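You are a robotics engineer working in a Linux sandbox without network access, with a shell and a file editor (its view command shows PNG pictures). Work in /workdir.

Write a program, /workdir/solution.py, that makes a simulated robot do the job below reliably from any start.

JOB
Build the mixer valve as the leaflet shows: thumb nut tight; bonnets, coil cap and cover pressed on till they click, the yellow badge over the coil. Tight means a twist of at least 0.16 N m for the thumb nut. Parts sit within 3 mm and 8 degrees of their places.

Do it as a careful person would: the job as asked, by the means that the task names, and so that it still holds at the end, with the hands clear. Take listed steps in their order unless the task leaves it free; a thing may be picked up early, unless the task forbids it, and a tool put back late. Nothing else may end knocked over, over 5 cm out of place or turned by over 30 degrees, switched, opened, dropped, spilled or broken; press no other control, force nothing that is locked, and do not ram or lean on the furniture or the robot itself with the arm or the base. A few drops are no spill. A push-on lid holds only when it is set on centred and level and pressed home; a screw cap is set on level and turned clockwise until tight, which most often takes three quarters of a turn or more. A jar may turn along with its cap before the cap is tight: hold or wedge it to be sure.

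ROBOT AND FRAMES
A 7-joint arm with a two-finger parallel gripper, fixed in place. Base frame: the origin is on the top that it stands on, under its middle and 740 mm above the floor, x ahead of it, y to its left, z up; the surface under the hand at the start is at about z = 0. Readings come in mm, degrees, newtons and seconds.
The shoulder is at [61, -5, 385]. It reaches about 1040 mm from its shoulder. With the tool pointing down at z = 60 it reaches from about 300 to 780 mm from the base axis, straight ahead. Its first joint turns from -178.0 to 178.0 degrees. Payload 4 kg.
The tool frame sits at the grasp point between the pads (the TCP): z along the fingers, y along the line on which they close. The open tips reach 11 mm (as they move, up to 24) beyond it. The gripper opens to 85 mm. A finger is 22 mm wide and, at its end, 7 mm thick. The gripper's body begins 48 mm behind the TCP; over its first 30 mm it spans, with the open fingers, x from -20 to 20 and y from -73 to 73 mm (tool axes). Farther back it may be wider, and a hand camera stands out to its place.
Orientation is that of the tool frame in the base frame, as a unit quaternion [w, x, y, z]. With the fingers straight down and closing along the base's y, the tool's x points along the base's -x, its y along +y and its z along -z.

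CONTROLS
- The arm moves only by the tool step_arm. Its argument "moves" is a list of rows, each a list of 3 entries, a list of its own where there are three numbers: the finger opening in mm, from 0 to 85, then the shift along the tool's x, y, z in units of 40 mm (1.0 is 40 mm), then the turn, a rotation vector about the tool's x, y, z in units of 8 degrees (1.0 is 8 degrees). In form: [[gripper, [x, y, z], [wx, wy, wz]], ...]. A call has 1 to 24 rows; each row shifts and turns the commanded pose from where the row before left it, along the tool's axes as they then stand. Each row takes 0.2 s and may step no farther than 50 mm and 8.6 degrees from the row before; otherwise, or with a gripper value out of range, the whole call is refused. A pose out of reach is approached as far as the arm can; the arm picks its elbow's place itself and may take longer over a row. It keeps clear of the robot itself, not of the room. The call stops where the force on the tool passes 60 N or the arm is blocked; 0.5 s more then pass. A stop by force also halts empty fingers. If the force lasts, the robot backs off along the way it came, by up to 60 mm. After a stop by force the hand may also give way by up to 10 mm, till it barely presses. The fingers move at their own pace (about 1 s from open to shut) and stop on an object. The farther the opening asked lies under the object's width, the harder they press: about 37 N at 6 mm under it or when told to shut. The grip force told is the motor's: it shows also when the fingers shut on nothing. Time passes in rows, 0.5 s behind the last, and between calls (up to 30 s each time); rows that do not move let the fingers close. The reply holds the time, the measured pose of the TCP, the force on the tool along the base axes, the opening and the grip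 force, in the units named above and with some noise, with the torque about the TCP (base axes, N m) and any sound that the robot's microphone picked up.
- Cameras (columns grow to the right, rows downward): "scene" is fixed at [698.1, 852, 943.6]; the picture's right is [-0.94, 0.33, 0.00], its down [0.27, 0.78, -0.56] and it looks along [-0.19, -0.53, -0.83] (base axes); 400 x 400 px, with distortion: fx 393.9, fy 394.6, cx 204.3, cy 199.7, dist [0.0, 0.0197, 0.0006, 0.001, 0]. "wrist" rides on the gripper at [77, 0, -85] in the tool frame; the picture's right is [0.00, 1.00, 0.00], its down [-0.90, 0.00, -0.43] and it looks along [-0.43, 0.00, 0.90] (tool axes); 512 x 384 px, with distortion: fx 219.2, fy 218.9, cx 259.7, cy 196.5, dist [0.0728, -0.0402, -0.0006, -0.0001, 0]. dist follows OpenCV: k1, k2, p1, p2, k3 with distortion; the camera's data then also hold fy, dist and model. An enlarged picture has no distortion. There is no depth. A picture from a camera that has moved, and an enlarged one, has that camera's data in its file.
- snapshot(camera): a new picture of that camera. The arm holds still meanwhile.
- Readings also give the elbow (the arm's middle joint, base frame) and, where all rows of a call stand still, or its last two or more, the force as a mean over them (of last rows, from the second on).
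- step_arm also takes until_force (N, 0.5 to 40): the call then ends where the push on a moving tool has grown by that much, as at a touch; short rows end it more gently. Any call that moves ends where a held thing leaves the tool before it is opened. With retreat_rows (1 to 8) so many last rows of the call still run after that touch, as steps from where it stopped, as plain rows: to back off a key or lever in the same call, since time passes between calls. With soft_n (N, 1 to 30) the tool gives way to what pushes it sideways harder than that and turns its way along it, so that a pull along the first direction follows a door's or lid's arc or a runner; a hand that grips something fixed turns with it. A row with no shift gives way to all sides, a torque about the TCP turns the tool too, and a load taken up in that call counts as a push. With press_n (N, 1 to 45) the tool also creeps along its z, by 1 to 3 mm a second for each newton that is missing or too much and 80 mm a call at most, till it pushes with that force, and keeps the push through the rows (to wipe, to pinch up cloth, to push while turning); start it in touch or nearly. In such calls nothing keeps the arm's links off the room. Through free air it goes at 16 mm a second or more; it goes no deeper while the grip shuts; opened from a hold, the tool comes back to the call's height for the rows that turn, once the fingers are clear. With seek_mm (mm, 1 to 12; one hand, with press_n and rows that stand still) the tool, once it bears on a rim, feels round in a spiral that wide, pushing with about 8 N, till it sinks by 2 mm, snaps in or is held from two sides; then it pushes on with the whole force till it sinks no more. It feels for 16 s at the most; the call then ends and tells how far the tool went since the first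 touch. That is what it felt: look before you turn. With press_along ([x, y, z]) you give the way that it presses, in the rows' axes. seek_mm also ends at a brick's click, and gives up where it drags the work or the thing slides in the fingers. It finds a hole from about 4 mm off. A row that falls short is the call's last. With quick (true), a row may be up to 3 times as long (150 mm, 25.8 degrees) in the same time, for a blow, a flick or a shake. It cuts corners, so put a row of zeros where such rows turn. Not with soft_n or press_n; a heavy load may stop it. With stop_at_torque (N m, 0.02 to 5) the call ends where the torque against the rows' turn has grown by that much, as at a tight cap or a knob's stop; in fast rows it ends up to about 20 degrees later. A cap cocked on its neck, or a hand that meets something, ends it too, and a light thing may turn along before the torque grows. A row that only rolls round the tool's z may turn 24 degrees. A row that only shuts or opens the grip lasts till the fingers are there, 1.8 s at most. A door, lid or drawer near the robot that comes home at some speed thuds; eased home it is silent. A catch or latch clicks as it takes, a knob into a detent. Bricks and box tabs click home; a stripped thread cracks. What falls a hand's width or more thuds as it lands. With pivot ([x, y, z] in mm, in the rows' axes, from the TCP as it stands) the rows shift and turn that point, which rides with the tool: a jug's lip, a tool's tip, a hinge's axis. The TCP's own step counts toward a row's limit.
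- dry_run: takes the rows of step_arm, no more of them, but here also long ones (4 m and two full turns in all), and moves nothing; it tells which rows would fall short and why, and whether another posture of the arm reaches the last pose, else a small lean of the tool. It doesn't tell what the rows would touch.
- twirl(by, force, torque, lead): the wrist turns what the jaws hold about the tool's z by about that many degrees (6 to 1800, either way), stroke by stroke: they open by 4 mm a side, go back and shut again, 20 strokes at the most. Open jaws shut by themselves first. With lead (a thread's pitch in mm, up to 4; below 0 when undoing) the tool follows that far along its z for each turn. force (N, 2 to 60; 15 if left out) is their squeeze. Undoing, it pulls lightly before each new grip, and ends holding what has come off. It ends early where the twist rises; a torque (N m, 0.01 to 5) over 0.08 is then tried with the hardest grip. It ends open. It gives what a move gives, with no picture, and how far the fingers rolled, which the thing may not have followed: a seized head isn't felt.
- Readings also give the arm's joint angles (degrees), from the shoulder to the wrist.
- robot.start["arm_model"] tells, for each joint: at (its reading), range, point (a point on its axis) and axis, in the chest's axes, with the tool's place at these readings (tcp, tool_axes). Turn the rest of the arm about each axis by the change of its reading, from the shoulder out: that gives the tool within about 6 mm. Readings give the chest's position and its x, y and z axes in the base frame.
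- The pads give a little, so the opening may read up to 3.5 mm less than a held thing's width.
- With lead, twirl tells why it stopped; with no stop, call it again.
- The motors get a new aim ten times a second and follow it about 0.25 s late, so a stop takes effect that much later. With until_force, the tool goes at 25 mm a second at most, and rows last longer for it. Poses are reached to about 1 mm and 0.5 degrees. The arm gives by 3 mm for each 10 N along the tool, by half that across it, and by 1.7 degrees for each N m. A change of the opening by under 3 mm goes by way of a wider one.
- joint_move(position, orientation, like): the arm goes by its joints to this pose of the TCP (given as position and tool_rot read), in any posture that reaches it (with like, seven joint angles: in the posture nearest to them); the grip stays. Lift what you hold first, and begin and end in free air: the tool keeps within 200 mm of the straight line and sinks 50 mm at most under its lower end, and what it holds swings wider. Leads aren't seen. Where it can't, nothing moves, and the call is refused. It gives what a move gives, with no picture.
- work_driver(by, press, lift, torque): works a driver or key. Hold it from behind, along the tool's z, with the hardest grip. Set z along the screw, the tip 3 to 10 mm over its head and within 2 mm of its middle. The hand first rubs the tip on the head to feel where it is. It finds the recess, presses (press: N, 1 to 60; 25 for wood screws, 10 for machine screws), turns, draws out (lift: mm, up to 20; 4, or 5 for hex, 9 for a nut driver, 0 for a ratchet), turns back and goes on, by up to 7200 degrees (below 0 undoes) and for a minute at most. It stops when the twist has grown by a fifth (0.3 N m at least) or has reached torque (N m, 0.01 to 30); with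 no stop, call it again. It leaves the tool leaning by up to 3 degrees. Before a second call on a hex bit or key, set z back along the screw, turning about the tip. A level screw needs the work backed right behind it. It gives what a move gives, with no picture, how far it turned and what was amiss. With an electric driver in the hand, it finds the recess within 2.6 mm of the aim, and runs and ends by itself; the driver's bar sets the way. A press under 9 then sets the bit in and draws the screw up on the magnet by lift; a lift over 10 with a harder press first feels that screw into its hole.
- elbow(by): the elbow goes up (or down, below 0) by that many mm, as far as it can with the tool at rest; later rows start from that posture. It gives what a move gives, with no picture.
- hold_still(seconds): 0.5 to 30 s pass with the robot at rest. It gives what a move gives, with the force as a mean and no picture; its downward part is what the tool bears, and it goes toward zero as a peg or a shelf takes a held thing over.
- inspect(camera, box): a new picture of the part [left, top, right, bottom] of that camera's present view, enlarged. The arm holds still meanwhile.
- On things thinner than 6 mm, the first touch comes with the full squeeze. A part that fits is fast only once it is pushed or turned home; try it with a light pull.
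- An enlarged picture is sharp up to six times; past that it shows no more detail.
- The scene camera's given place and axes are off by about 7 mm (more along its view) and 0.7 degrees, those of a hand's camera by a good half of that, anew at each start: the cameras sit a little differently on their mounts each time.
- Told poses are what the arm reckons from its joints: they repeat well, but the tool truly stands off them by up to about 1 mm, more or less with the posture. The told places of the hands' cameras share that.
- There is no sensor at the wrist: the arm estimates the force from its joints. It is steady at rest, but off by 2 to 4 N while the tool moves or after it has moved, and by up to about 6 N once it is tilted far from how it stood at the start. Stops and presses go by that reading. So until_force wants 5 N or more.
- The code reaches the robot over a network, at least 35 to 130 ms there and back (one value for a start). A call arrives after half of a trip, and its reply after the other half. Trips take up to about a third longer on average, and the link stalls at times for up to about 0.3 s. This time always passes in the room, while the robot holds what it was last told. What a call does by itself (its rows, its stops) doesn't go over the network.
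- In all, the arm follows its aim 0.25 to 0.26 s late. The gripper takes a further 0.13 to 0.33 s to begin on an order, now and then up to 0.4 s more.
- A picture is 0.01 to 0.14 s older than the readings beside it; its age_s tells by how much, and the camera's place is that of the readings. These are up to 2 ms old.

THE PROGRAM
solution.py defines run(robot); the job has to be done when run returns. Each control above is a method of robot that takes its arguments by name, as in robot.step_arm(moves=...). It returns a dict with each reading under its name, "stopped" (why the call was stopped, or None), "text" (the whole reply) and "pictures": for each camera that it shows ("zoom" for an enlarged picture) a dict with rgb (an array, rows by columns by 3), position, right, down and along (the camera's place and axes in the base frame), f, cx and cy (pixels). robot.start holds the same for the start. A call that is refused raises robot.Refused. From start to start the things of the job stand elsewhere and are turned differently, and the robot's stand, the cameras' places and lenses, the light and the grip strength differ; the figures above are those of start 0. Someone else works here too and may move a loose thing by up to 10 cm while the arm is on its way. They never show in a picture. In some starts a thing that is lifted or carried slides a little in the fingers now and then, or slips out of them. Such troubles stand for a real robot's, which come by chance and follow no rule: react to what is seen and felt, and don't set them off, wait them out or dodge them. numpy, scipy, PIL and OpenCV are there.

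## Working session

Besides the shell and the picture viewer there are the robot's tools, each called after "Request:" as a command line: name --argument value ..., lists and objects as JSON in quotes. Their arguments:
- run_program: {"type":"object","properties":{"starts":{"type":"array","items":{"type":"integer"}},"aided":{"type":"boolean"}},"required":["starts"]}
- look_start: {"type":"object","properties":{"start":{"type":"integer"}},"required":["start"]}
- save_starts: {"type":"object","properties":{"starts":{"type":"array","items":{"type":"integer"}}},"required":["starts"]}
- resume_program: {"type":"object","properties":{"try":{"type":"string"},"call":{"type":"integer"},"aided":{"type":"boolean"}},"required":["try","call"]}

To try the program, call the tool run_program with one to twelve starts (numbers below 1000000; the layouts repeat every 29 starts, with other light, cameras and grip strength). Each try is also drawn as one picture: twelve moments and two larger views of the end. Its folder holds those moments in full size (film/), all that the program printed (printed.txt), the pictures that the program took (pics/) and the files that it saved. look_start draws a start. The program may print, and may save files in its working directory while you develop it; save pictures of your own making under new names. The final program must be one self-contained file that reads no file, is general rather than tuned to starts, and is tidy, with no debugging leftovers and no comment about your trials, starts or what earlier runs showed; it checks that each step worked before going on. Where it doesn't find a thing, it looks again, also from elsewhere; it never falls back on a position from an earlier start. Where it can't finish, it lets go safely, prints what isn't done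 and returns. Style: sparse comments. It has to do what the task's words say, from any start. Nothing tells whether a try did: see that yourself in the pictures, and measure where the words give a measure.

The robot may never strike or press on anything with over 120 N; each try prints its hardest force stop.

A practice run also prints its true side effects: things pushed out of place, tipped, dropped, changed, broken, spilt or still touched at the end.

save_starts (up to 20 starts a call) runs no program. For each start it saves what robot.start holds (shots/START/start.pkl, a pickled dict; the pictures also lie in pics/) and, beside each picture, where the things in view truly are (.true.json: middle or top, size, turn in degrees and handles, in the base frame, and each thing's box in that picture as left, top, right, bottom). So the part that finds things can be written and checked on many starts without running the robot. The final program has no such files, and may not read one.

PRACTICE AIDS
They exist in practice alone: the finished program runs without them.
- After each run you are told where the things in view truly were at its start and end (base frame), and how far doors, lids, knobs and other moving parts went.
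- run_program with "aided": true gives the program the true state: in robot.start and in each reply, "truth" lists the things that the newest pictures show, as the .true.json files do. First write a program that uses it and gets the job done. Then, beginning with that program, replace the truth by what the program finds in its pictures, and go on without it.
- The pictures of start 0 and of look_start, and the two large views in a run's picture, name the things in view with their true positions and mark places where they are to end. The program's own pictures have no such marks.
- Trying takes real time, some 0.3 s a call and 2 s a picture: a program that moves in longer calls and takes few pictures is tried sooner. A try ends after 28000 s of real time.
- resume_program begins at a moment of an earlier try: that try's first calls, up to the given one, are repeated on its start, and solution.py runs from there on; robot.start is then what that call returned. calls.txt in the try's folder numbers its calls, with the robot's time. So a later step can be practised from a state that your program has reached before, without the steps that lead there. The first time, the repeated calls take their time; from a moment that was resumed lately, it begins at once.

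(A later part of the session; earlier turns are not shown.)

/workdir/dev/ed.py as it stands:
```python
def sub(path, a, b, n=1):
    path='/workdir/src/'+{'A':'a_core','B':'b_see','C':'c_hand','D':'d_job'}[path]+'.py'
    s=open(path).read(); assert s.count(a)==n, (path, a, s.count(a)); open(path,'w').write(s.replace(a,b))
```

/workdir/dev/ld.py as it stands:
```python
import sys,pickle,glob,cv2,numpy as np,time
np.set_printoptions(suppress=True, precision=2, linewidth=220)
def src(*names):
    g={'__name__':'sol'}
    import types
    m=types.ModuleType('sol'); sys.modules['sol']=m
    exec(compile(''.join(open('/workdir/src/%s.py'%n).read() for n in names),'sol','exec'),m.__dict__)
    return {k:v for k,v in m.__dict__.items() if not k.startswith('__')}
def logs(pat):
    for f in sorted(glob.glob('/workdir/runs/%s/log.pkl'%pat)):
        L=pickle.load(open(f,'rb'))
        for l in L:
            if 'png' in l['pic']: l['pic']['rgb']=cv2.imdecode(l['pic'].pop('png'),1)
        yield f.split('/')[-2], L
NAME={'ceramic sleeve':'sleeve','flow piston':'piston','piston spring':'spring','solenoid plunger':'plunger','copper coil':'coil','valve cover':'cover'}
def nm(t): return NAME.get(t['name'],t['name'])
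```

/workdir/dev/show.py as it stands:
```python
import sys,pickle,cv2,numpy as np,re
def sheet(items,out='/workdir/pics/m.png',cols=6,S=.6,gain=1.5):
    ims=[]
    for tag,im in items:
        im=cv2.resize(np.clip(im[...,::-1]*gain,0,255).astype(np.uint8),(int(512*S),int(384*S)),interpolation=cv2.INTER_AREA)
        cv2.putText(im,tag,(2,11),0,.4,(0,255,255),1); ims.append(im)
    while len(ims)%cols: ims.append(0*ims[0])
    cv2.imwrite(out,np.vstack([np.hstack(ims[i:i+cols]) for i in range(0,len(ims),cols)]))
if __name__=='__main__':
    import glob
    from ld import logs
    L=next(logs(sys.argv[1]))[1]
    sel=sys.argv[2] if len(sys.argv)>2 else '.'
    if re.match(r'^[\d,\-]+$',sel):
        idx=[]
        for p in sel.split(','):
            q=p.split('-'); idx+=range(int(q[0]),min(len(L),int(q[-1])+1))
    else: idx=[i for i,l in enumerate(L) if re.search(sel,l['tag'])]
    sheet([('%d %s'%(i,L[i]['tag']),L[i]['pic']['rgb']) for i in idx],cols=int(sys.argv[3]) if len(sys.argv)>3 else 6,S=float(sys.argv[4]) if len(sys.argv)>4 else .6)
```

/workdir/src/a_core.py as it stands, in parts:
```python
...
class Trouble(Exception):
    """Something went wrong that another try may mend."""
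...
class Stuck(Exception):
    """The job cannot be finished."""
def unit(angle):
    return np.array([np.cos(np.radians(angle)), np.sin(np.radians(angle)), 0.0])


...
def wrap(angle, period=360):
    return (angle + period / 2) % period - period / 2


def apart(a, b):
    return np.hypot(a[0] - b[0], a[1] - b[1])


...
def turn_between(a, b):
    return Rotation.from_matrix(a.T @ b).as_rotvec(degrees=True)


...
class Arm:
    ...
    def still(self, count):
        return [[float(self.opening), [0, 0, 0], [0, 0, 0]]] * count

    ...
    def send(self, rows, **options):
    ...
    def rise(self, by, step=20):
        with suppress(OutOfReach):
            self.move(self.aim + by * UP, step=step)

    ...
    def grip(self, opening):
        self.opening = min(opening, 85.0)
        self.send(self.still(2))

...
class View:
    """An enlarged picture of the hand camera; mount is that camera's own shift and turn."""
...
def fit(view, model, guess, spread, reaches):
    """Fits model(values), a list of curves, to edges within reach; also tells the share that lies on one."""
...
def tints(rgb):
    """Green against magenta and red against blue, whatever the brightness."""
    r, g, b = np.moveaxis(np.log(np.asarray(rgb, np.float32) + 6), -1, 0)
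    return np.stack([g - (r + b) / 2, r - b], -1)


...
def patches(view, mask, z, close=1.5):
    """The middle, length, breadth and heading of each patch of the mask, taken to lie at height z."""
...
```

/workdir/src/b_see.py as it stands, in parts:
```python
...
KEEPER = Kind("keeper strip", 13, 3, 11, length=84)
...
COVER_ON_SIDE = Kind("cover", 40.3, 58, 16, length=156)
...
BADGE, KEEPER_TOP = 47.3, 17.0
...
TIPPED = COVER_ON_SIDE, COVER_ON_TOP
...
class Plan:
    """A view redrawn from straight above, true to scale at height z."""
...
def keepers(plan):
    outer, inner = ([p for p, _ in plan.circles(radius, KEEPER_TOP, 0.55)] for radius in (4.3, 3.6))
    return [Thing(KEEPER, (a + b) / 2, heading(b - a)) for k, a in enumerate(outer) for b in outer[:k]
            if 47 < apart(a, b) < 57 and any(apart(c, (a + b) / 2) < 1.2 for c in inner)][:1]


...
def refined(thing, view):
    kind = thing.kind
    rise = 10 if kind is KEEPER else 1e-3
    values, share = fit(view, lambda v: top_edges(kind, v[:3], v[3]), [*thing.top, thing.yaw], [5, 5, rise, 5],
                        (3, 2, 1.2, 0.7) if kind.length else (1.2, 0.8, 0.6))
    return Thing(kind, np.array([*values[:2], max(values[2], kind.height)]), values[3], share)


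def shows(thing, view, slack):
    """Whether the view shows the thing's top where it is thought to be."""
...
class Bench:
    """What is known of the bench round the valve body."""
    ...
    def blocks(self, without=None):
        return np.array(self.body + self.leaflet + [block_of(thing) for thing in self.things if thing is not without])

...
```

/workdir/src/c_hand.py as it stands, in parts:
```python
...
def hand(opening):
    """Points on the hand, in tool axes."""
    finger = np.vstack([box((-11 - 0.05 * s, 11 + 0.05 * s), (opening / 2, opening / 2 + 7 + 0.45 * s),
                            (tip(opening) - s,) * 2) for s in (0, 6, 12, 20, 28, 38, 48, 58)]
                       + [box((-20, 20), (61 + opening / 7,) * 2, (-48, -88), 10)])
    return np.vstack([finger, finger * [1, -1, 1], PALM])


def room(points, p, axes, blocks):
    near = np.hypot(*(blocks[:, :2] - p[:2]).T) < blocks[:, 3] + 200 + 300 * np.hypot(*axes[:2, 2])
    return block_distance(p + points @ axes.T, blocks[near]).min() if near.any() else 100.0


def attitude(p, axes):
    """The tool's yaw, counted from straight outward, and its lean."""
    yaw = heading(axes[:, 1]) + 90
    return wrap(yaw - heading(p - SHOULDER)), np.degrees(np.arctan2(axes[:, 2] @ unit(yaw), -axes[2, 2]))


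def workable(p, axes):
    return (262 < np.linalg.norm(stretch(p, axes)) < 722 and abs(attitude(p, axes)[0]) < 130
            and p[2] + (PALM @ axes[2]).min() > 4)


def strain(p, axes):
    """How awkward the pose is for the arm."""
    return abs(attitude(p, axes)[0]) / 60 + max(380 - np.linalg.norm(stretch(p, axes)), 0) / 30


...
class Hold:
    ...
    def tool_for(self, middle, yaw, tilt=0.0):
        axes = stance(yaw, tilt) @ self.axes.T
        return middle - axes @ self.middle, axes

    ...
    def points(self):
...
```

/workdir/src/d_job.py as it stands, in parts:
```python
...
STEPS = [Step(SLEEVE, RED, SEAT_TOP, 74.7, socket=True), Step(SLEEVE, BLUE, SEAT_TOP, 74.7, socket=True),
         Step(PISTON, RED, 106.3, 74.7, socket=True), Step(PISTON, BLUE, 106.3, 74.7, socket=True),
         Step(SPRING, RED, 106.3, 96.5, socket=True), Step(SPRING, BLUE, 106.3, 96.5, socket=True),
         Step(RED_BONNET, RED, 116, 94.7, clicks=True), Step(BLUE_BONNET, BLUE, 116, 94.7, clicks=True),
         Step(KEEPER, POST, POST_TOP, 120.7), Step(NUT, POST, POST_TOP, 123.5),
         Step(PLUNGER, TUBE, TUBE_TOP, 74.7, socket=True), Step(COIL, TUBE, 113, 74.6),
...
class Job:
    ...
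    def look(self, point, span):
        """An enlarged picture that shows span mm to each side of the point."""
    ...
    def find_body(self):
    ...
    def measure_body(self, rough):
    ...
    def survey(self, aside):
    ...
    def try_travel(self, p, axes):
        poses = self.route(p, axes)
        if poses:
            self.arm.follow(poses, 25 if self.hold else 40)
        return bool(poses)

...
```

```bash
cd /workdir/dev; cat > pp.py <<'E'
import cv2,os,show,sys
run,lo,hi=sys.argv[1],int(sys.argv[2]),int(sys.argv[3])
D='/workdir/runs/%s/pics/'%run
items=[(f[:3],cv2.imread(D+f)[...,::-1]) for f in sorted(os.listdir(D)) if f.endswith('zoom.png') and lo<=int(f[:3])<=hi]
show.sheet(items[:24],cols=6,S=.55,gain=1.2); print(len(items))
E
python pp.py 028_start137 225 345
```

```text
18
```

View /workdir/pics/m.png

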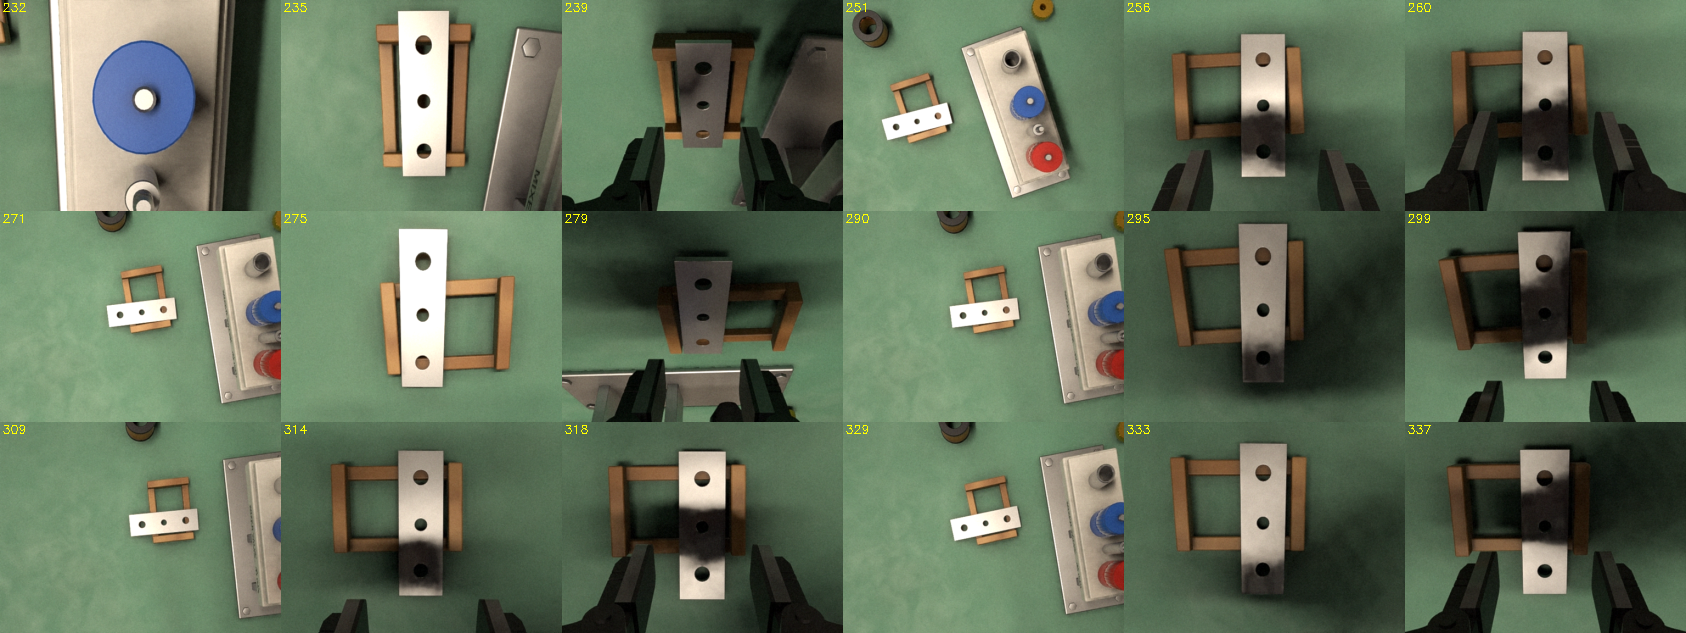

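```bash
cd /workdir/dev; python - <<'E'
from ed import sub
sub('B','self.things, self.leaflet, self.body = [], [], []','self.things, self.leaflet, self.rest, self.body = [], [], [], []')
sub('B','''        return np.array(self.body + self.leaflet + [block_of(thing) for thing in self.things if thing is not without])
''','''        others = [block_of(thing) for thing in self.things if thing is not without]
        return np.array(self.body + self.leaflet + others + ([] if without and on_rest(without) else self.rest))
''')
sub('B','''def block_of(thing):
    """x, y, heading, half length, half breadth, rounding and top of an upright block."""
    kind = thing.kind
    if kind.length:
        on_rest = kind is KEEPER and 10 < thing.top[2] < 25
        return [*thing.top[:2], thing.yaw, kind.length / 2, 28 if on_rest else kind.radius, 0, thing.top[2]]
''','''def on_rest(thing):
    return thing.kind is KEEPER and abs(thing.top[2] - KEEPER_TOP) < 4


def block_of(thing):
    """x, y, heading, half length, half breadth, rounding and top of an upright block."""
    kind = thing.kind
    if kind.length:
        return [*thing.top[:2], thing.yaw, kind.length / 2, 28 if on_rest(thing) else kind.radius, 0, thing.top[2]]
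''')
sub('B','''    def leaflet_side(self):''','''    def note_rest(self, view, keeper):
        """The keeper's wooden rest, if it shows under or beside the keeper."""
        for p, length, breadth, yaw in patches(view, tints(view.soft)[..., 1] > self.tint[1] + 0.5, 10, 15):
            if 45 < length < 110 and apart(p, keeper.top) < 70:
                self.rest = [[*p[:2], yaw, length / 2, breadth / 2, 0, KEEPER_TOP - KEEPER.height]]

    def leaflet_side(self):''')
sub('D','''        if kind is KEEPER and thing.top[2] > 10:
            bench.body.append(block_of(thing))
''','')
sub('D','''        if thing.kind is COVER_ON_SIDE:
''','''        if kind is KEEPER:
            bench.note_rest(view, thing)
        elif thing.kind is COVER_ON_SIDE:
''')
sub('D','''                    failures = sum(np.linalg.norm(turn_between(axes, other)) < 8 for other in self.failed_grips)
                    ways.append((cost + strain(p, axes) + crowding + narrowness + 6 * failures, hold, yaw, opening))
''','''                    doubt = sum(6 * (np.linalg.norm(turn_between(axes, other)) < 8) + 8 * (apart(p, at) < 9)
                                for at, other in self.failed_grips)
                    ways.append((cost + strain(p, axes) + crowding + narrowness + doubt, hold, yaw, opening))
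''')
sub('D','self.failed_grips.append(axes)','self.failed_grips.append((p, axes))',2)
E
cat > t19.py <<'E'
from ld import *
globals().update(src('a_core','b_see','c_hand'))
n=0
for r,L in logs('02[1456]*'):
    for i,l in enumerate(L):
        if not l['tag'].startswith('keeper strip locate'): continue
        v=View(l['pic'],l['mount']); b=Bench(*l['body'])
        T=[t for t in l['truth'] if t['name']=='keeper rest']
        for k in keepers(Plan(v,25)):
            k=refined(k,v); b.note_rest(v,k)
            print(r[-7:],'z %.1f'%k.top[2],np.round(b.rest[0][3:5],1) if b.rest else None, 'err %.1f %.0f'%(apart(b.rest[0],T[0]['centre']),wrap(b.rest[0][2]-T[0]['yaw'],180)) if b.rest and T else '',end=' | ')
E
python t19.py
```

```text
start48 z 15.9 [37.7 25.5] err 1.6 -0 | start62 z 17.9 [38.1 25.8] err 1.0 -1 | start63 z 16.1 [37.7 25.5] err 1.5 0 | start64 z 16.3 [39.6 25.6] err 2.3 -0 | start65 z 15.0 [37.4 25.3] err 1.4 0 | start66 z 16.7 [37.8 25.7] err 0.6 -0 | start67 z 16.8 [38.2 25.6] err 1.2 0 | start68 z 16.5 [37.8 25.5] err 0.7 0 | start70 z 16.3 [37.7 25.6] err 1.0 -0 | start71 z 16.9 [37.8 25.6] err 0.1 -0 | start47 z 16.4 [37.7 25.5] err 0.8 -0 | start61 z 16.5 [37.7 25.6] err 0.5 -0 | start67 z 17.1 [37.9 25.7] err 0.7 0 | start67 z 3.0 None  | start70 z 16.5 [37.7 25.5] err 0.9 -0 | start47 z 16.9 [37.8 25.6] err 0.9 -0 | start61 z 16.6 [37.9 25.6] err 0.7 -0 | start70 z 16.5 [37.8 25.6] err 1.0 -0 | start72 z 16.6 [37.8 25.6] err 1.0 -0 | start73 z 16.2 [37.8 25.5] err 0.7 -0 | start74 z 16.6 [37.9 25.7] err 1.1 -0 | start75 z 17.2 [38.  25.7] err 0.6 0 | start78 z 17.1 [38.1 25.7] err 0.1 0 | start79 z 16.8 [37.8 25.6] err 1.7 0 | start80 z 16.6 [37.9 25.5] err 1.7 -0 | start81 z 16.6 [37.7 25.5] err 1.0 -0 | start82 z 16.9 [37.8 26.2] err 1.1 -1 |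 start84 z 16.6 [37.8 25.6] err 0.9 -0 | start84 z 3.0 None  | start85 z 17.1 [37.9 25.7] err 1.1 -0 | start85 z 3.0 None  | start86 z 16.5 [37.8 25.5] err 1.2 -0 | 
```

```bash
cd /workdir; cat > dev/top4.py <<'E'


import random as _rnd
STEPS[:] = [STEPS[8]]
_sv = Job.survey
def _s2(self, aside):
    if not self.bench.things: _sv(self, 130)
    return _sv(self, aside)
Job.survey = _s2
class _Dropped(Exception): pass
def _p(self, step):
    arm, bench, hold = self.arm, self.bench, self.hold
    for _ in range(200):
        spot = np.array([*bench.rest[0][:2], 0]) + [_rnd.uniform(-22, 22), _rnd.uniform(-22, 22), _rnd.uniform(45, 90)]
        p, axes = hold.tool_for(spot, _rnd.uniform(0, 360))
        if workable(p, axes) and abs(attitude(p, axes)[0]) < 90 and room(np.vstack([hand(50), hold.points()]), p, axes, bench.blocks()) > 8 and self.try_travel(p, axes):
            arm.grip(50); arm.send(arm.still(3)); self.hold = None; arm.rise(40); self.last_seen = spot
            raise _Dropped
    raise Stuck('nospot')
Job.put_on = _p
def _b(self):
    _rnd.seed(int(self.robot.start['position'][0] * 10))
    self.measure_body(self.find_body()); self.survey(0); self.survey(-110)
    for n in range(7):
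        try: self.fit(self.todo[0])
        except _Dropped: print('OK', n, np.round(self.bench.rest[0][:3]))
Job.build = _b
E
./mk dev/dbg.py dev/top4.py
```

```text
(no output)
```

Request:
run_program --starts '[79,73,47,80]' --aided true

```text
start 79: the program ran to its end; ended at 444 s after 289 calls; force stops 0; side effects: none; picture: runs/029_start79/film.png
truly, at the start (base frame, mm): ceramic sleeve middle [431.0, 212.0, 16.0], turned -166.0 degrees; piston spring middle [340.0, 167.0, 10.0], turned -151.0 degrees; ceramic sleeve middle [511.0, 103.0, 16.0], turned -136.0 degrees; flow piston middle [366.0, 129.0, 11.0], turned -122.0 degrees; piston spring middle [387.0, 96.0, 10.0], turned -102.0 degrees; keeper strip middle [556.0, 303.0, 16.0], turned -129.0 degrees; solenoid plunger middle [643.0, 421.0, 19.0], turned -164.0 degrees; copper coil middle [589.0, 404.0, 14.0], turned -150.0 degrees; blue bonnet middle [321.0, 53.0, 16.0], turned -120.0 degrees; red bonnet middle [337.0, -20.0, 16.0], turned -146.0 degrees; thumb nut middle [701.0, 231.0, 8.0], turned -139.0 degrees; coil cap middle [721.0, 448.0, 8.0], turned -107.0 degrees; valve cover middle [882.0, 323.0, 41.0], turned -148.0 degrees
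truly, at the end (base frame, mm): ceramic sleeve middle [431.0, 212.0, 16.0], turned -166.0 degrees; piston spring middle [340.0, 167.0, 10.0], turned -151.0 degrees; flow piston middle [366.0, 129.0, 11.0], turned -122.0 degrees; piston spring middle [387.0, 96.0, 10.0], turned -102.0 degrees; keeper strip middle [596.0, 331.0, 15.0], turned -87.0 degrees; solenoid plunger middle [643.0, 421.0, 19.0], turned -164.0 degrees; copper coil middle [589.0, 404.0, 14.0], turned -150.0 degrees; blue bonnet middle [321.0, 53.0, 16.0], turned -120.0 degrees; red bonnet middle [337.0, -20.0, 16.0], turned -146.0 degrees; thumb nut middle [701.0, 231.0, 8.0], turned -139.0 degrees; coil cap middle [721.0, 448.0, 8.0], turned -107.0 degrees; valve cover middle [882.0, 323.0, 41.0], turned -148.0 degrees; keeper rest middle [576.0, 310.0, 7.0], turned -117.0 degrees; leaflet middle [724.0, 0.0, 133.0], turned -151.0 degrees
OK 0 [556. 302.  51.]
OK 1 [554. 307.  63.]
OK 2 [557. 306. 101.]
OK 3 [584. 324. 153.]
keeper strip: it has moved
keeper strip: it has moved
keeper strip: it has moved
keeper strip: it has moved
keeper strip: it has moved
keeper strip: it has moved
keeper strip: it has moved
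keeper strip: it has moved
keeper strip: it has moved
keeper strip: it has moved
Stopped: the keeper strip could not be fitted. Not done: keeper strip

start 73: the program ran to its end; ended at 455 s after 332 calls; force stops 0; side effects: none; picture: runs/029_start73/film.png
truly, at the start (base frame, mm): ceramic sleeve middle [458.0, 195.0, 16.0], turned -134.0 degrees; flow piston middle [434.0, 80.0, 11.0], turned -164.0 degrees; piston spring middle [449.0, -34.0, 10.0], turned -138.0 degrees; ceramic sleeve middle [514.0, 243.0, 16.0], turned -142.0 degrees; flow piston middle [549.0, 103.0, 11.0], turned -163.0 degrees; piston spring middle [486.0, 8.0, 10.0], turned -150.0 degrees; keeper strip middle [721.0, 285.0, 16.0], turned -147.0 degrees; solenoid plunger middle [571.0, 333.0, 19.0], turned -161.0 degrees; copper coil middle [713.0, 424.0, 14.0], turned -165.0 degrees; blue bonnet middle [364.0, 129.0, 16.0], turned -148.0 degrees; red bonnet middle [268.0, 48.0, 16.0], turned -169.0 degrees; thumb nut middle [613.0, 371.0, 8.0], turned -161.0 degrees; coil cap middle [624.0, 441.0, 8.0], turned -140.0 degrees; valve cover middle [825.0, 408.0, 41.0], turned -142.0 degrees; leaflet middle [727.0, 15.0, 133.0], turned -123.0 degrees; keeper rest middle [721.0, 285.0, 7.0], turned -147.0 degrees
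truly, at the end (base frame, mm): ceramic sleeve middle [458.0, 195.0, 16.0], turned -134.0 degrees; flow piston middle [434.0, 80.0, 11.0], turned -164.0 degrees; piston spring middle [449.0, -34.0, 10.0], turned -138.0 degrees; ceramic sleeve middle [514.0, 243.0, 16.0], turned -142.0 degrees; flow piston middle [549.0, 103.0, 11.0], turned -163.0 degrees; piston spring middle [486.0, 8.0, 10.0], turned -150.0 degrees; keeper strip middle [708.0, 265.0, 8.0], turned -6.0 degrees; solenoid plunger middle [571.0, 333.0, 19.0], turned -161.0 degrees; copper coil middle [713.0, 424.0, 14.0], turned -165.0 degrees; blue bonnet middle [364.0, 129.0, 16.0], turned -148.0 degrees; red bonnet middle [268.0, 48.0, 16.0], turned -169.0 degrees; thumb nut middle [613.0, 371.0, 8.0], turned -161.0 degrees; coil cap middle [624.0, 441.0, 8.0], turned -140.0 degrees; valve cover middle [825.0, 408.0, 41.0], turned -142.0 degrees; keeper rest middle [731.0, 265.0, 7.0], turned -107.0 degrees; leaflet middle [727.0, 15.0, 133.0], turned -123.0 degrees
OK 0 [721. 284.  33.]
OK 1 [721. 285.  33.]
OK 2 [722. 284.  31.]
keeper strip: the grip missed it
OK 3 [715. 267.  65.]
keeper strip: the grip missed it
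keeper strip: the grip missed it
keeper strip: the grip missed it
keeper strip: the grip missed it
keeper strip: the grip missed it
keeper strip: the grip missed it
keeper strip: the grip missed it
keeper strip: the grip missed it
keeper strip: the grip missed it
keeper strip: the grip missed it
Stopped: the keeper strip could not be fitted. Not done: keeper strip

start 47: the program ran to its end; ended at 361 s after 270 calls; force stops 0; side effects: none; picture: runs/029_start47/film.png
truly, at the start (base frame, mm): ceramic sleeve middle [462.0, 146.0, 16.0], turned -153.0 degrees; flow piston middle [407.0, 144.0, 11.0], turned -161.0 degrees; piston spring middle [308.0, 86.0, 10.0], turned -164.0 degrees; ceramic sleeve middle [330.0, -2.0, 16.0], turned 148.0 degrees; flow piston middle [313.0, 50.0, 11.0], turned 158.0 degrees; piston spring middle [366.0, -58.0, 10.0], turned 148.0 degrees; keeper strip middle [671.0, -47.0, 16.0], turned 150.0 degrees; solenoid plunger middle [663.0, 18.0, 19.0], turned 170.0 degrees; copper coil middle [764.0, 45.0, 14.0], turned 164.0 degrees; blue bonnet middle [247.0, 162.0, 16.0], turned 160.0 degrees; red bonnet middle [200.0, -80.0, 16.0], turned -158.0 degrees; thumb nut middle [550.0, 80.0, 8.0], turned 158.0 degrees; coil cap middle [876.0, 32.0, 8.0], turned -147.0 degrees; valve cover middle [823.0, -143.0, 41.0], turned 151.0 degrees; leaflet middle [459.0, -313.0, 133.0], turned 174.0 degrees; keeper rest middle [671.0, -47.0, 7.0], turned 150.0 degrees
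truly, at the end (base frame, mm): ceramic sleeve middle [462.0, 146.0, 16.0], turned -153.0 degrees; flow piston middle [407.0, 144.0, 11.0], turned -161.0 degrees; piston spring middle [308.0, 86.0, 10.0], turned -164.0 degrees; ceramic sleeve middle [330.0, -2.0, 16.0], turned 148.0 degrees; flow piston middle [313.0, 50.0, 11.0], turned 158.0 degrees; piston spring middle [366.0, -58.0, 10.0], turned 148.0 degrees; keeper strip middle [687.0, -32.0, 9.0], turned -178.0 degrees; solenoid plunger middle [663.0, 18.0, 19.0], turned 170.0 degrees; copper coil middle [764.0, 45.0, 14.0], turned 164.0 degrees; blue bonnet middle [247.0, 162.0, 16.0], turned 160.0 degrees; red bonnet middle [200.0, -80.0, 16.0], turned -158.0 degrees; thumb nut middle [550.0, 80.0, 8.0], turned 158.0 degrees; coil cap middle [876.0, 32.0, 8.0], turned -147.0 degrees; valve cover middle [823.0, -143.0, 41.0], turned 151.0 degrees; keeper rest middle [667.0, -47.0, 7.0], turned 120.0 degrees; leaflet middle [459.0, -313.0, 133.0], turned 174.0 degrees
OK 0 [672. -47. 150.]
keeper strip: the grip missed it
OK 1 [672. -49. 125.]
keeper strip: it has moved
keeper strip: it has moved
keeper strip: it has moved
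keeper strip: it has moved
keeper strip: it has moved
keeper strip: it has moved
keeper strip: it has moved
keeper strip: it has moved
keeper strip: it has moved
keeper strip: it has moved
Stopped: the keeper strip could not be fitted. Not done: keeper strip

start 80: the program ran to its end; ended at 514 s after 352 calls; force stops 0; side effects: none; picture: runs/029_start80/film.png
truly, at the start (base frame, mm): ceramic sleeve middle [606.0, 146.0, 16.0], turned -142.0 degrees; flow piston middle [341.0, 169.0, 11.0], turned -103.0 degrees; piston spring middle [454.0, 147.0, 10.0], turned -157.0 degrees; ceramic sleeve middle [484.0, 51.0, 16.0], turned -132.0 degrees; flow piston middle [391.0, 152.0, 11.0], turned -121.0 degrees; piston spring middle [471.0, -58.0, 10.0], turned -135.0 degrees; keeper strip middle [728.0, 318.0, 16.0], turned -150.0 degrees; solenoid plunger middle [662.0, 361.0, 19.0], turned -140.0 degrees; copper coil middle [708.0, 435.0, 14.0], turned -114.0 degrees; blue bonnet middle [285.0, 82.0, 16.0], turned -135.0 degrees; red bonnet middle [403.0, -45.0, 16.0], turned -162.0 degrees; thumb nut middle [618.0, 330.0, 8.0], turned -106.0 degrees; coil cap middle [625.0, 452.0, 8.0], turned -145.0 degrees; valve cover middle [890.0, 382.0, 41.0], turned -172.0 degrees; keeper rest middle [728.0, 318.0, 7.0], turned -150.0 degrees; leaflet middle [786.0, 19.0, 133.0], turned -121.0 degrees
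truly, at the end (base frame, mm): ceramic sleeve middle [606.0, 146.0, 16.0], turned -142.0 degrees; flow piston middle [341.0, 169.0, 11.0], turned -103.0 degrees; piston spring middle [454.0, 147.0, 10.0], turned -157.0 degrees; ceramic sleeve middle [484.0, 51.0, 16.0], turned -132.0 degrees; flow piston middle [391.0, 152.0, 11.0], turned -121.0 degrees; piston spring middle [471.0, -58.0, 10.0], turned -135.0 degrees; keeper strip middle [719.0, 282.0, 13.0], turned -47.0 degrees; solenoid plunger middle [662.0, 361.0, 19.0], turned -140.0 degrees; copper coil middle [708.0, 435.0, 14.0], turned -114.0 degrees; blue bonnet middle [285.0, 82.0, 16.0], turned -135.0 degrees; red bonnet middle [403.0, -45.0, 16.0], turned -162.0 degrees; thumb nut middle [618.0, 330.0, 8.0], turned -106.0 degrees; coil cap middle [625.0, 452.0, 8.0], turned -145.0 degrees; valve cover middle [890.0, 382.0, 41.0], turned -172.0 degrees; keeper rest middle [732.0, 326.0, 7.0], turned -154.0 degrees; leaflet middle [786.0, 19.0, 133.0], turned -121.0 degrees
OK 0 [729. 319.  30.]
keeper strip: it has moved
keeper strip: it has moved
keeper strip: it has moved
keeper strip: it has moved
keeper strip: it has moved
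keeper strip: it has moved
keeper strip: it has moved
keeper strip: it has moved
OK 1 [731. 310.  32.]
keeper strip: it has moved
keeper strip: it has moved
keeper strip: it has moved
keeper strip: it has moved
keeper strip: it has moved
keeper strip: it has moved
keeper strip: it has moved
keeper strip: it has moved
keeper strip: it has moved
keeper strip: it has moved
Stopped: the keeper strip could not be fitted. Not done: keeper strip
```

```bash
cd /workdir/dev; python - <<'E'
from ld import *
import show
items=[]
for r,L in logs('029*'):
    last=None
    for i,l in enumerate(L):
        if l['tag'].startswith('keeper strip locate'):
            T=[t for t in l['truth'] if t['name']=='keeper strip']
            if not T: continue
            t=T[0]; key=(np.array(t['centre'])/4).round().tolist()
            if key!=last and t['centre'][2]>2.5 and last is not None:
                print(r[-2:],i,t['centre'],'tilt',t['tilt'],t['foot_top_z'],end=' | ')
                items.append(('%s %d tilt %d'%(r[-2:],i,t['tilt']),l['pic']['rgb']))
            last=key
show.sheet(items[:24],cols=6,S=.55,gain=1.2)
E
echo; grep -hE "identify|pick" ../runs/029_start47/out.txt | cut -c1-170 | sed -n 3,12p;  grep -hE "pick" ../runs/029_start73/out.txt | cut -c1-170 | sed -n 5,20p
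```

```text
47 38 [697.0, -42.0, 8.0] tilt 0 [6.0, 9.0] | 47 48 [687.0, -32.0, 9.0] tilt 10 [0.0, 19.0] | 73 40 [729.0, 272.0, 16.0] tilt 0 [14.0, 17.0] | 73 44 [721.0, 302.0, 16.0] tilt 0 [14.0, 17.0] | 73 48 [712.0, 274.0, 8.0] tilt 0 [6.0, 9.0] | 73 55 [695.0, 263.0, 8.0] tilt 0 [6.0, 9.0] | 73 67 [699.0, 263.0, 8.0] tilt 0 [6.0, 9.0] | 73 76 [702.0, 264.0, 8.0] tilt 0 [6.0, 9.0] | 79 38 [558.0, 308.0, 8.0] tilt 0 [6.0, 9.0] | 79 49 [551.0, 316.0, 16.0] tilt 180 [14.0, 17.0] | 79 53 [596.0, 331.0, 15.0] tilt 170 [6.0, 24.0] | 80 38 [719.0, 301.0, 12.0] tilt 14 [0.0, 24.0] | 80 66 [719.0, 282.0, 13.0] tilt 15 [0.0, 26.0] | 
#92 p39 t142 identify keeper strip [696.8 -40.9  15.5]  0.5 -> <keeper strip [697.8 -41.8   6.7] yaw -2 tilt 0 s 0.99> | [623.7 -38.3 119.2] [2. 2.] w 41.9   J 
#100 p40 t151 pick <keeper strip [697.8 -41.8   6.7] yaw -2 tilt 0 s 0.99> keeper strip -> EXC | [727.6 -42.3  37.2] [2. 0.] w 0.0   J [  0  72  11  50 -12  58   8]
#108 p42 t164 identify keeper strip [696.6 -40.8  15.5]  0.5 -> <keeper strip [697.6 -41.4   6.7] yaw -3 tilt 0 s 0.99> | [623.6 -38.2 119. ] [1. 3.] w 42.5   J 
#117 p44 t172 pick <keeper strip [697.6 -41.4   6.7] yaw -3 tilt 0 s 0.99> keeper strip ->  | [715.9 -41.9  57.6] [ 1. 30.] w 25.9 foot 35.7  J [ -5  58  -2  94 -13  -3  
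#125 p45 t184 identify keeper strip [ 618.6 -150.3    1.5]  0.5 -> <keeper strip [ 617.2 -149.4    1.5] yaw 150 tilt 0 s 1.00> | [ 555.3 -114.1  104.9] [-17.   3.] w 42.5
#134 p47 t193 pick <keeper strip [ 617.2 -149.4    1.5] yaw 150 tilt 0 s 1.00> keeper strip ->  | [ 616.8 -149.3   50.4] [-15.   0.] w 25.9 foot 27.1  J [ -5  61  19  78 
#145 p49 t208 identify keeper strip [686.5 -30.5  15.5]  0.5 -> <keeper strip [687.1 -31.3   6.8] yaw -178 tilt 0 s 0.99> | [612.7 -34.1 118.3] [5. 3.] w 41.9   J 
#149 p50 t212 pick <keeper strip [687.1 -31.3   6.8] yaw -178 tilt 0 s 0.99> keeper strip -> EXC | [721.9 -30.1  67.7] [  5. -10.] w 34.7   J [  1  80  16  27 -14  84   9
#158 p52 t224 identify keeper strip [686.7 -30.5  15.5]  0.5 -> <keeper strip [686.7 -31.4   6.7] yaw -178 tilt 0 s 0.99> | [612.6 -33.4 118.8] [5. 3.] w 41.9   J 
#162 p53 t228 pick <keeper strip [686.7 -31.4   6.7] yaw -178 tilt 0 s 0.99> keeper strip -> EXC | [720.9 -29.6  68. ] [  5. -10.] w 35.3   J [  1  80  16  27 -15  85   8
#165 p54 t233 pick <keeper strip [713.  273.3   7. ] yaw -5 tilt 0 s 1.00> keeper strip ->  | [701.7 274.7  57.3] [-28.  10.] w 25.9 foot 32.2  J [ 28  68   6  56  -1  47
#184 p57 t257 pick <keeper strip [695.2 261.9   7.4] yaw -6 tilt 0 s 1.00> keeper strip -> EXC | [680.  263.3  38.8] [-29.  20.] w 0.0   J [ 32  64   7  75  12  25 -45]
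#200 p60 t279 pick <keeper strip [695.  261.8   7.3] yaw -5 tilt 0 s 1.00> keeper strip -> EXC | [691.4 262.3  39.1] [-28.  10.] w 0.0   J [ 23  68  -4  60  12  43 -38]
#216 p63 t300 pick <keeper strip [697.1 262.1   7.2] yaw -5 tilt 0 s 1.00> keeper strip -> EXC | [667.9 265.1  38.8] [-29.   0.] w 0.0   J [ 19  72 -11  51  13  57 -35]
#232 p66 t321 pick <keeper strip [697.3 261.9   7.2] yaw -5 tilt 0 s 1.00> keeper strip -> EXC | [699.9 261.6  39.1] [-28.  10.] w 0.0   J [ 20  70 -12  57  23  46 -43]
#248 p69 t342 pick <keeper strip [698.7 262.3   7.4] yaw -6 tilt 0 s 1.00> keeper strip -> EXC | [682.  267.8  45.1] [-29.  30.] w 0.0   J [ 38  63  12  84  39  12 -77]
#264 p72 t363 pick <keeper strip [698.5 262.8   6.8] yaw -6 tilt 0 s 1.00> keeper strip -> EXC | [690.8 263.9  38.9] [-29.  20.] w 0.0   J [ 24  65  -6  72  34  29 -60]
#280 p75 t384 pick <keeper strip [700.9 262.6   7.4] yaw -6 tilt 0 s 1.00> keeper strip -> EXC | [681.4 265.   35.2] [-29.  -0.] w 0.0   J [ 15  76 -24  46  26  62 -40]
#296 p78 t406 pick <keeper strip [702.2 262.5   7. ] yaw -5 tilt 0 s 1.00> keeper strip -> EXC | [689.5 263.4  38.6] [-28.  30.] w 0.0   J [ 34  64   8  83  50  15 -85]
#312 p81 t427 pick <keeper strip [704.  262.9   7. ] yaw -5 tilt 0 s 1.00> keeper strip -> EXC | [699.9 263.7  38.4] [-28.  10.] w 0.0   J [ 16  72 -21  57  34  48 -48]
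#328 p84 t449 pick <keeper strip [705.9 262.3   7.2] yaw -5 tilt 0 s 1.00> keeper strip -> EXC | [713.2 261.8  37.3] [-27.   0.] w 0.0   J [ 15  81 -29  33  30  70 -36]
```

View /workdir/pics/m.png

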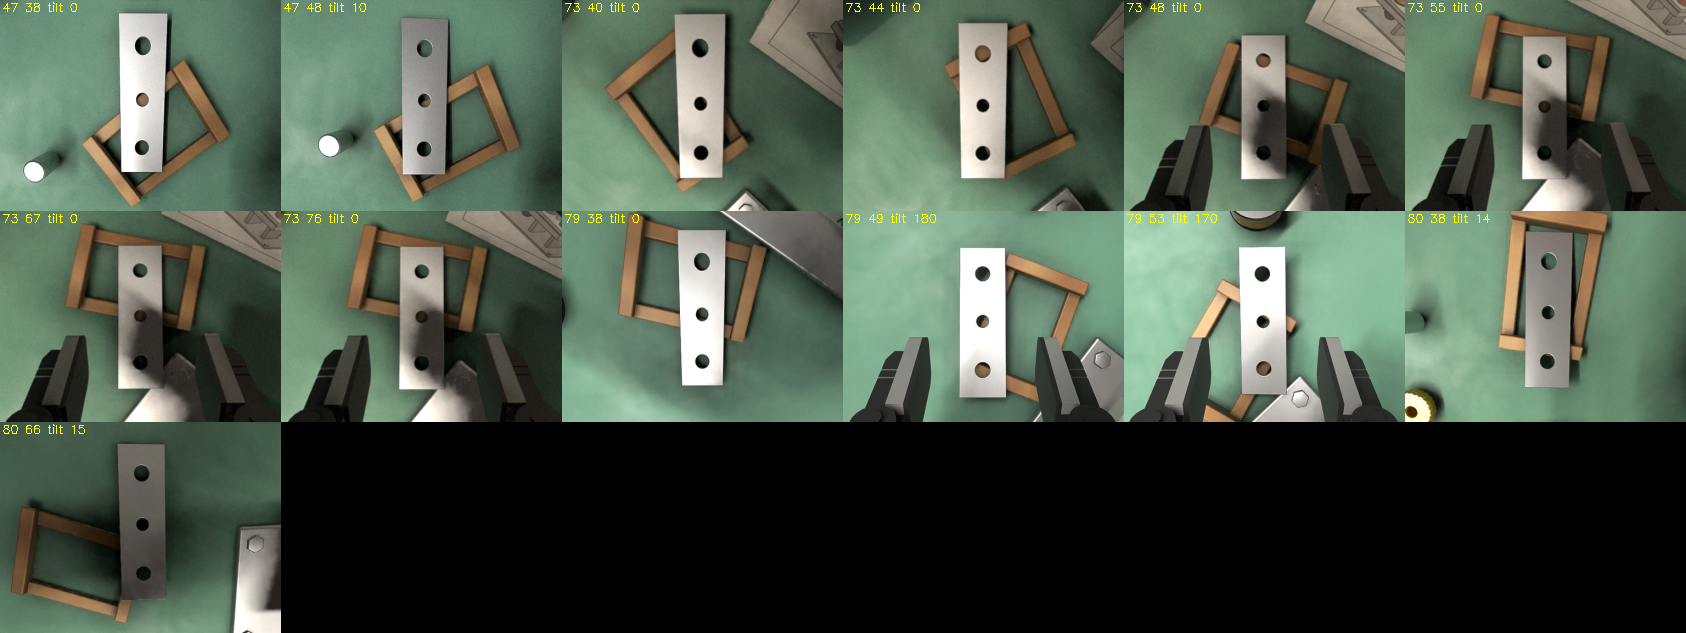

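```bash
cd /workdir/runs; grep -E "^(97|98|99|100) " 029_start47/spy.txt | cut -c1-520; echo; grep -E "^(181|182|183|184) " 029_start73/spy.txt | cut -c1-520; echo; grep -E "^(213|214|215|216) " 029_start73/spy.txt | cut -c1-420
```

```text
97 step_arm {'moves': 3} time: 146.8 | position: [727.4, -42.3, 42.3] | contact_force: [-0.8, -1.5, 0.7] | width: 41.9 | gripper_force: 0.1 | joint angles: [0.1, 71.8, 10.8, 50.0, -12.0, 58.8, 8.0] | elbow: [460.0, -4.9, 515.1] | joints allow a turn about the tool's z of: [200.0, -190.0]
98 step_arm {'moves': 4, 'until_force': 8} time: 148.4 | position: [729.5, -42.7, 34.2] | contact_force: [-0.3, -1.2, 1.9] | width: 41.9 | gripper_force: 0.0 | joint angles: [0.0, 73.0, 10.7, 48.9, -12.0, 58.8, 7.8] | elbow: [463.0, -5.1, 506.9] | joints allow a turn about the tool's z of: [200.0, -190.0] | stopped in row 4: the force on the tool changed by as much as was asked; the commanded pose now lies on the row's line, as far along as the tool got
99 step_arm {'moves': 2} time: 149.3 | position: [728.0, -42.6, 37.3] | contact_force: [-0.4, -1.1, -0.4] | width: 41.9 | gripper_force: 0.1 | joint angles: [0.0, 72.4, 10.7, 49.7, -12.0, 58.6, 7.9] | elbow: [461.0, -4.9, 510.9] | joints allow a turn about the tool's z of: [200.0, -190.0]
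100 step_arm {'moves': 2} time: 151.3 | position: [727.6, -42.3, 37.2] | contact_force: [-0.8, -1.6, -0.1] | mean force: [-0.65, -1.56, -0.12] | width: 0.0 | gripper_force: 30.9 | joint angles: [0.1, 72.4, 10.7, 49.8, -12.0, 58.5, 7.9] | elbow: [461.0, -4.9, 510.9] | joints allow a turn about the tool's z of: [200.0, -190.0]

181 step_arm {'moves': 3} time: 252.8 | position: [680.2, 263.6, 45.6] | contact_force: [-1.2, -0.5, 0.0] | width: 42.5 | gripper_force: 0.2 | joint angles: [31.6, 63.4, 7.2, 75.5, 11.6, 25.3, -44.6] | elbow: [384.0, 193.1, 572.1] | joints allow a turn about the tool's z of: [180.0, -260.0]
182 step_arm {'moves': 4, 'until_force': 8} time: 254.2 | position: [681.3, 264.8, 36.4] | contact_force: [1.1, 1.1, 1.9] | width: 41.9 | gripper_force: 0.0 | joint angles: [31.7, 64.6, 7.3, 74.8, 11.5, 24.9, -44.7] | elbow: [385.9, 196.0, 564.8] | joints allow a turn about the tool's z of: [180.0, -260.0] | stopped in row 4: the force on the tool changed by as much as was asked; the commanded pose now lies on the row's line, as far along as the tool got
183 step_arm {'moves': 2} time: 255.2 | position: [680.3, 263.6, 39.0] | contact_force: [0.4, -0.2, 0.0] | width: 41.9 | gripper_force: 0.1 | joint angles: [31.7, 64.2, 7.2, 75.2, 11.5, 24.9, -44.6] | elbow: [386.0, 193.9, 567.0] | joints allow a turn about the tool's z of: [180.0, -260.0]
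184 step_arm {'moves': 2} time: 256.9 | position: [680.0, 263.3, 38.8] | contact_force: [-1.1, -1.8, 1.0] | mean force: [-1.05, -0.96, 0.91] | width: 0.0 | gripper_force: 19.5 | joint angles: [31.6, 64.2, 7.2, 75.2, 11.5, 25.0, -44.6] | elbow: [386.0, 193.9, 567.0] | joints allow a turn about the tool's z of: [180.0, -260.0]

213 step_arm {'moves': 3} time: 296.0 | position: [668.1, 264.8, 42.4] | contact_force: [-0.4, -1.5, -1.0] | width: 41.6 | gripper_force: 0.1 | joint angles: [19.3, 71.9, -11.4, 50.9, 12.7, 58.3, -35.2] | elbow: [439.1, 127.2, 516.2] | joints allow a turn about the tool's z of: [160.0, -230.0]
214 step_arm {'moves': 4, 'until_force': 8} time: 297.3 | position: [668.9, 264.4, 35.6] | contact_force: [3.4, -0.4, -1.1] | width: 41.6 | gripper_force: 0.0 | joint angles: [19.2, 72.7, -11.3, 50.3, 12.6, 58.1, -34.9] | elbow: [440.7, 126.8, 511.0] | joints allow a turn about the tool's z of: [160.0, -230.0] | stopped in row 4: the force on the tool changed by as much as was asked; the commanded pose now lies on th
215 step_arm {'moves': 2} time: 298.3 | position: [668.7, 264.1, 37.1] | contact_force: [4.2, -0.3, -1.8] | width: 41.6 | gripper_force: 0.0 | joint angles: [19.2, 72.5, -11.3, 50.6, 12.6, 58.0, -34.9] | elbow: [440.0, 127.0, 513.1] | joints allow a turn about the tool's z of: [160.0, -230.0]
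216 step_arm {'moves': 2} time: 300.0 | position: [667.9, 265.1, 38.8] | contact_force: [0.0, 0.2, 0.2] | mean force: [0.89, -0.37, -0.42] | width: 0.0 | gripper_force: 19.0 | joint angles: [19.3, 72.1, -11.2, 51.3, 12.6, 57.4, -35.4] | elbow: [439.1, 127.0, 516.1] | joints allow a turn about the tool's z of: [160.0, -230.0]
```

```bash
cd /workdir/dev; python - <<'E'
from ed import sub
sub('B','''        others = [block_of(thing) for thing in self.things if thing is not without]
        return np.array(self.body + self.leaflet + others + ([] if without and on_rest(without) else self.rest))
''','''        rest = self.rest
        if without and without.kind is KEEPER:
            rest = [] if on_rest(without) else rest[1:]
        return np.array(self.body + self.leaflet + rest + [block_of(t) for t in self.things if t is not without])
''')
sub('B','''        """The keeper's wooden rest, if it shows under or beside the keeper."""
        for p, length, breadth, yaw in patches(view, tints(view.soft)[..., 1] > self.tint[1] + 0.5, 10, 15):
            if 45 < length < 110 and apart(p, keeper.top) < 70:
                self.rest = [[*p[:2], yaw, length / 2, breadth / 2, 0, KEEPER_TOP - KEEPER.height]]
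''','''        """The keeper's wooden rest, if it shows under or beside it: the whole frame, then its two high bars."""
        for p, length, breadth, yaw in patches(view, tints(view.soft)[..., 1] > self.tint[1] + 0.5, 10, 20):
            if 62 < length < 95 and 40 < breadth < 65 and apart(p, keeper.top) < 70:
                self.rest = [[*(p + u * unit(yaw))[:2], yaw, half, 25, 0, KEEPER_TOP - KEEPER.height]
                             for u, half in ((0, 37), (-33, 4), (33, 4))]
''')
sub('D','''        upright = not thing.tilt and kind not in TIPPED
        if upright and not shows(thing, self.look(thing.top, 18 + max(kind.radius, kind.length / 2)), 2.5):
            raise Trouble("it has moved")
''','''        if not thing.tilt and kind not in TIPPED and all(apart(thing.top, at) > 2.5 for at in self.looked_empty):
            if not shows(thing, self.look(thing.top, 18 + max(kind.radius, kind.length / 2)), 2.5):
                self.looked_empty.append(thing.top)
                raise Trouble("it seems to have moved")
''')
sub('D','self.todo, self.failed_grips = list(STEPS), []','self.todo, self.failed_grips, self.looked_empty = list(STEPS), [], []')
sub('D','self.arm.heard, self.failed_grips = "", []','self.arm.heard, self.failed_grips, self.looked_empty = "", [], []')
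E
sed -i "s/logs('02\[1456\]\*')/logs('029*')/; s/for i,l in enumerate(L):/for i,l in list(enumerate(L))[:68]:/; s/np.round(b.rest\[0\]\[3:5\],1) if b.rest else None/'' if b.rest else ('NONE d%.0f'%apart(T[0]['centre'],k.top) if T else '-')/" t19.py; python t19.py; cd ..; ./mk dev/dbg.py dev/top4.py
```

```text
start47 z 16.3  err 3.1 -0 | start47 z 8.2  err 3.3 0 | start47 z 8.3  err 3.5 0 | start47 z 3.0 NONE d115  | start47 z 8.1  err 4.1 1 | start47 z 8.1  err 4.5 0 | start47 z 8.6  err 4.0 1 | start47 z 8.2  err 4.6 0 | start47 z 8.1  err 4.4 1 | start47 z 8.1  err 4.5 0 | start47 z 8.8  err 4.4 0 | start73 z 16.8  err 1.9 0 | start73 z 16.4  err 1.6 1 | start73 z 16.7  err 0.7 0 | start73 z 8.7  err 0.8 0 | start73 z 8.5  err 1.0 0 | start73 z 8.9 NONE d23  | start73 z 8.8 NONE d23  | start73 z 8.7 NONE d24  | start73 z 8.7 NONE d24  | start73 z 8.9 NONE d23  | start79 z 16.8  err 1.2 0 | start79 z 8.5  err 3.5 -0 | start79 z 3.0 NONE d86  | start79 z 3.0  err 18.9 38 | start79 z 16.6 NONE d25  | start79 z 14.7  err 1.9 1 | start79 z 15.2  err 1.6 1 | start79 z 15.3  err 1.9 1 | start79 z 14.9  err 2.0 1 | start79 z 15.3  err 1.9 1 | start80 z 16.6  err 1.3 -0 | start80 z 14.4  err 0.2 -0 | start80 z 14.0  err 0.5 -0 | start80 z 13.1  err 0.8 -0 | start80 z 11.4  err 1.0 -0 | start80 z 12.2  err 1.1 -0 | start80 z 13.1  err 0.8 -0 | start80 z 11.2  err 0.9 -0 | start80 z 13.8  err 0.7 -0 | start80 z 13.5  err 0.7 -0 | start80 z 11.8 NONE d45  | 
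```

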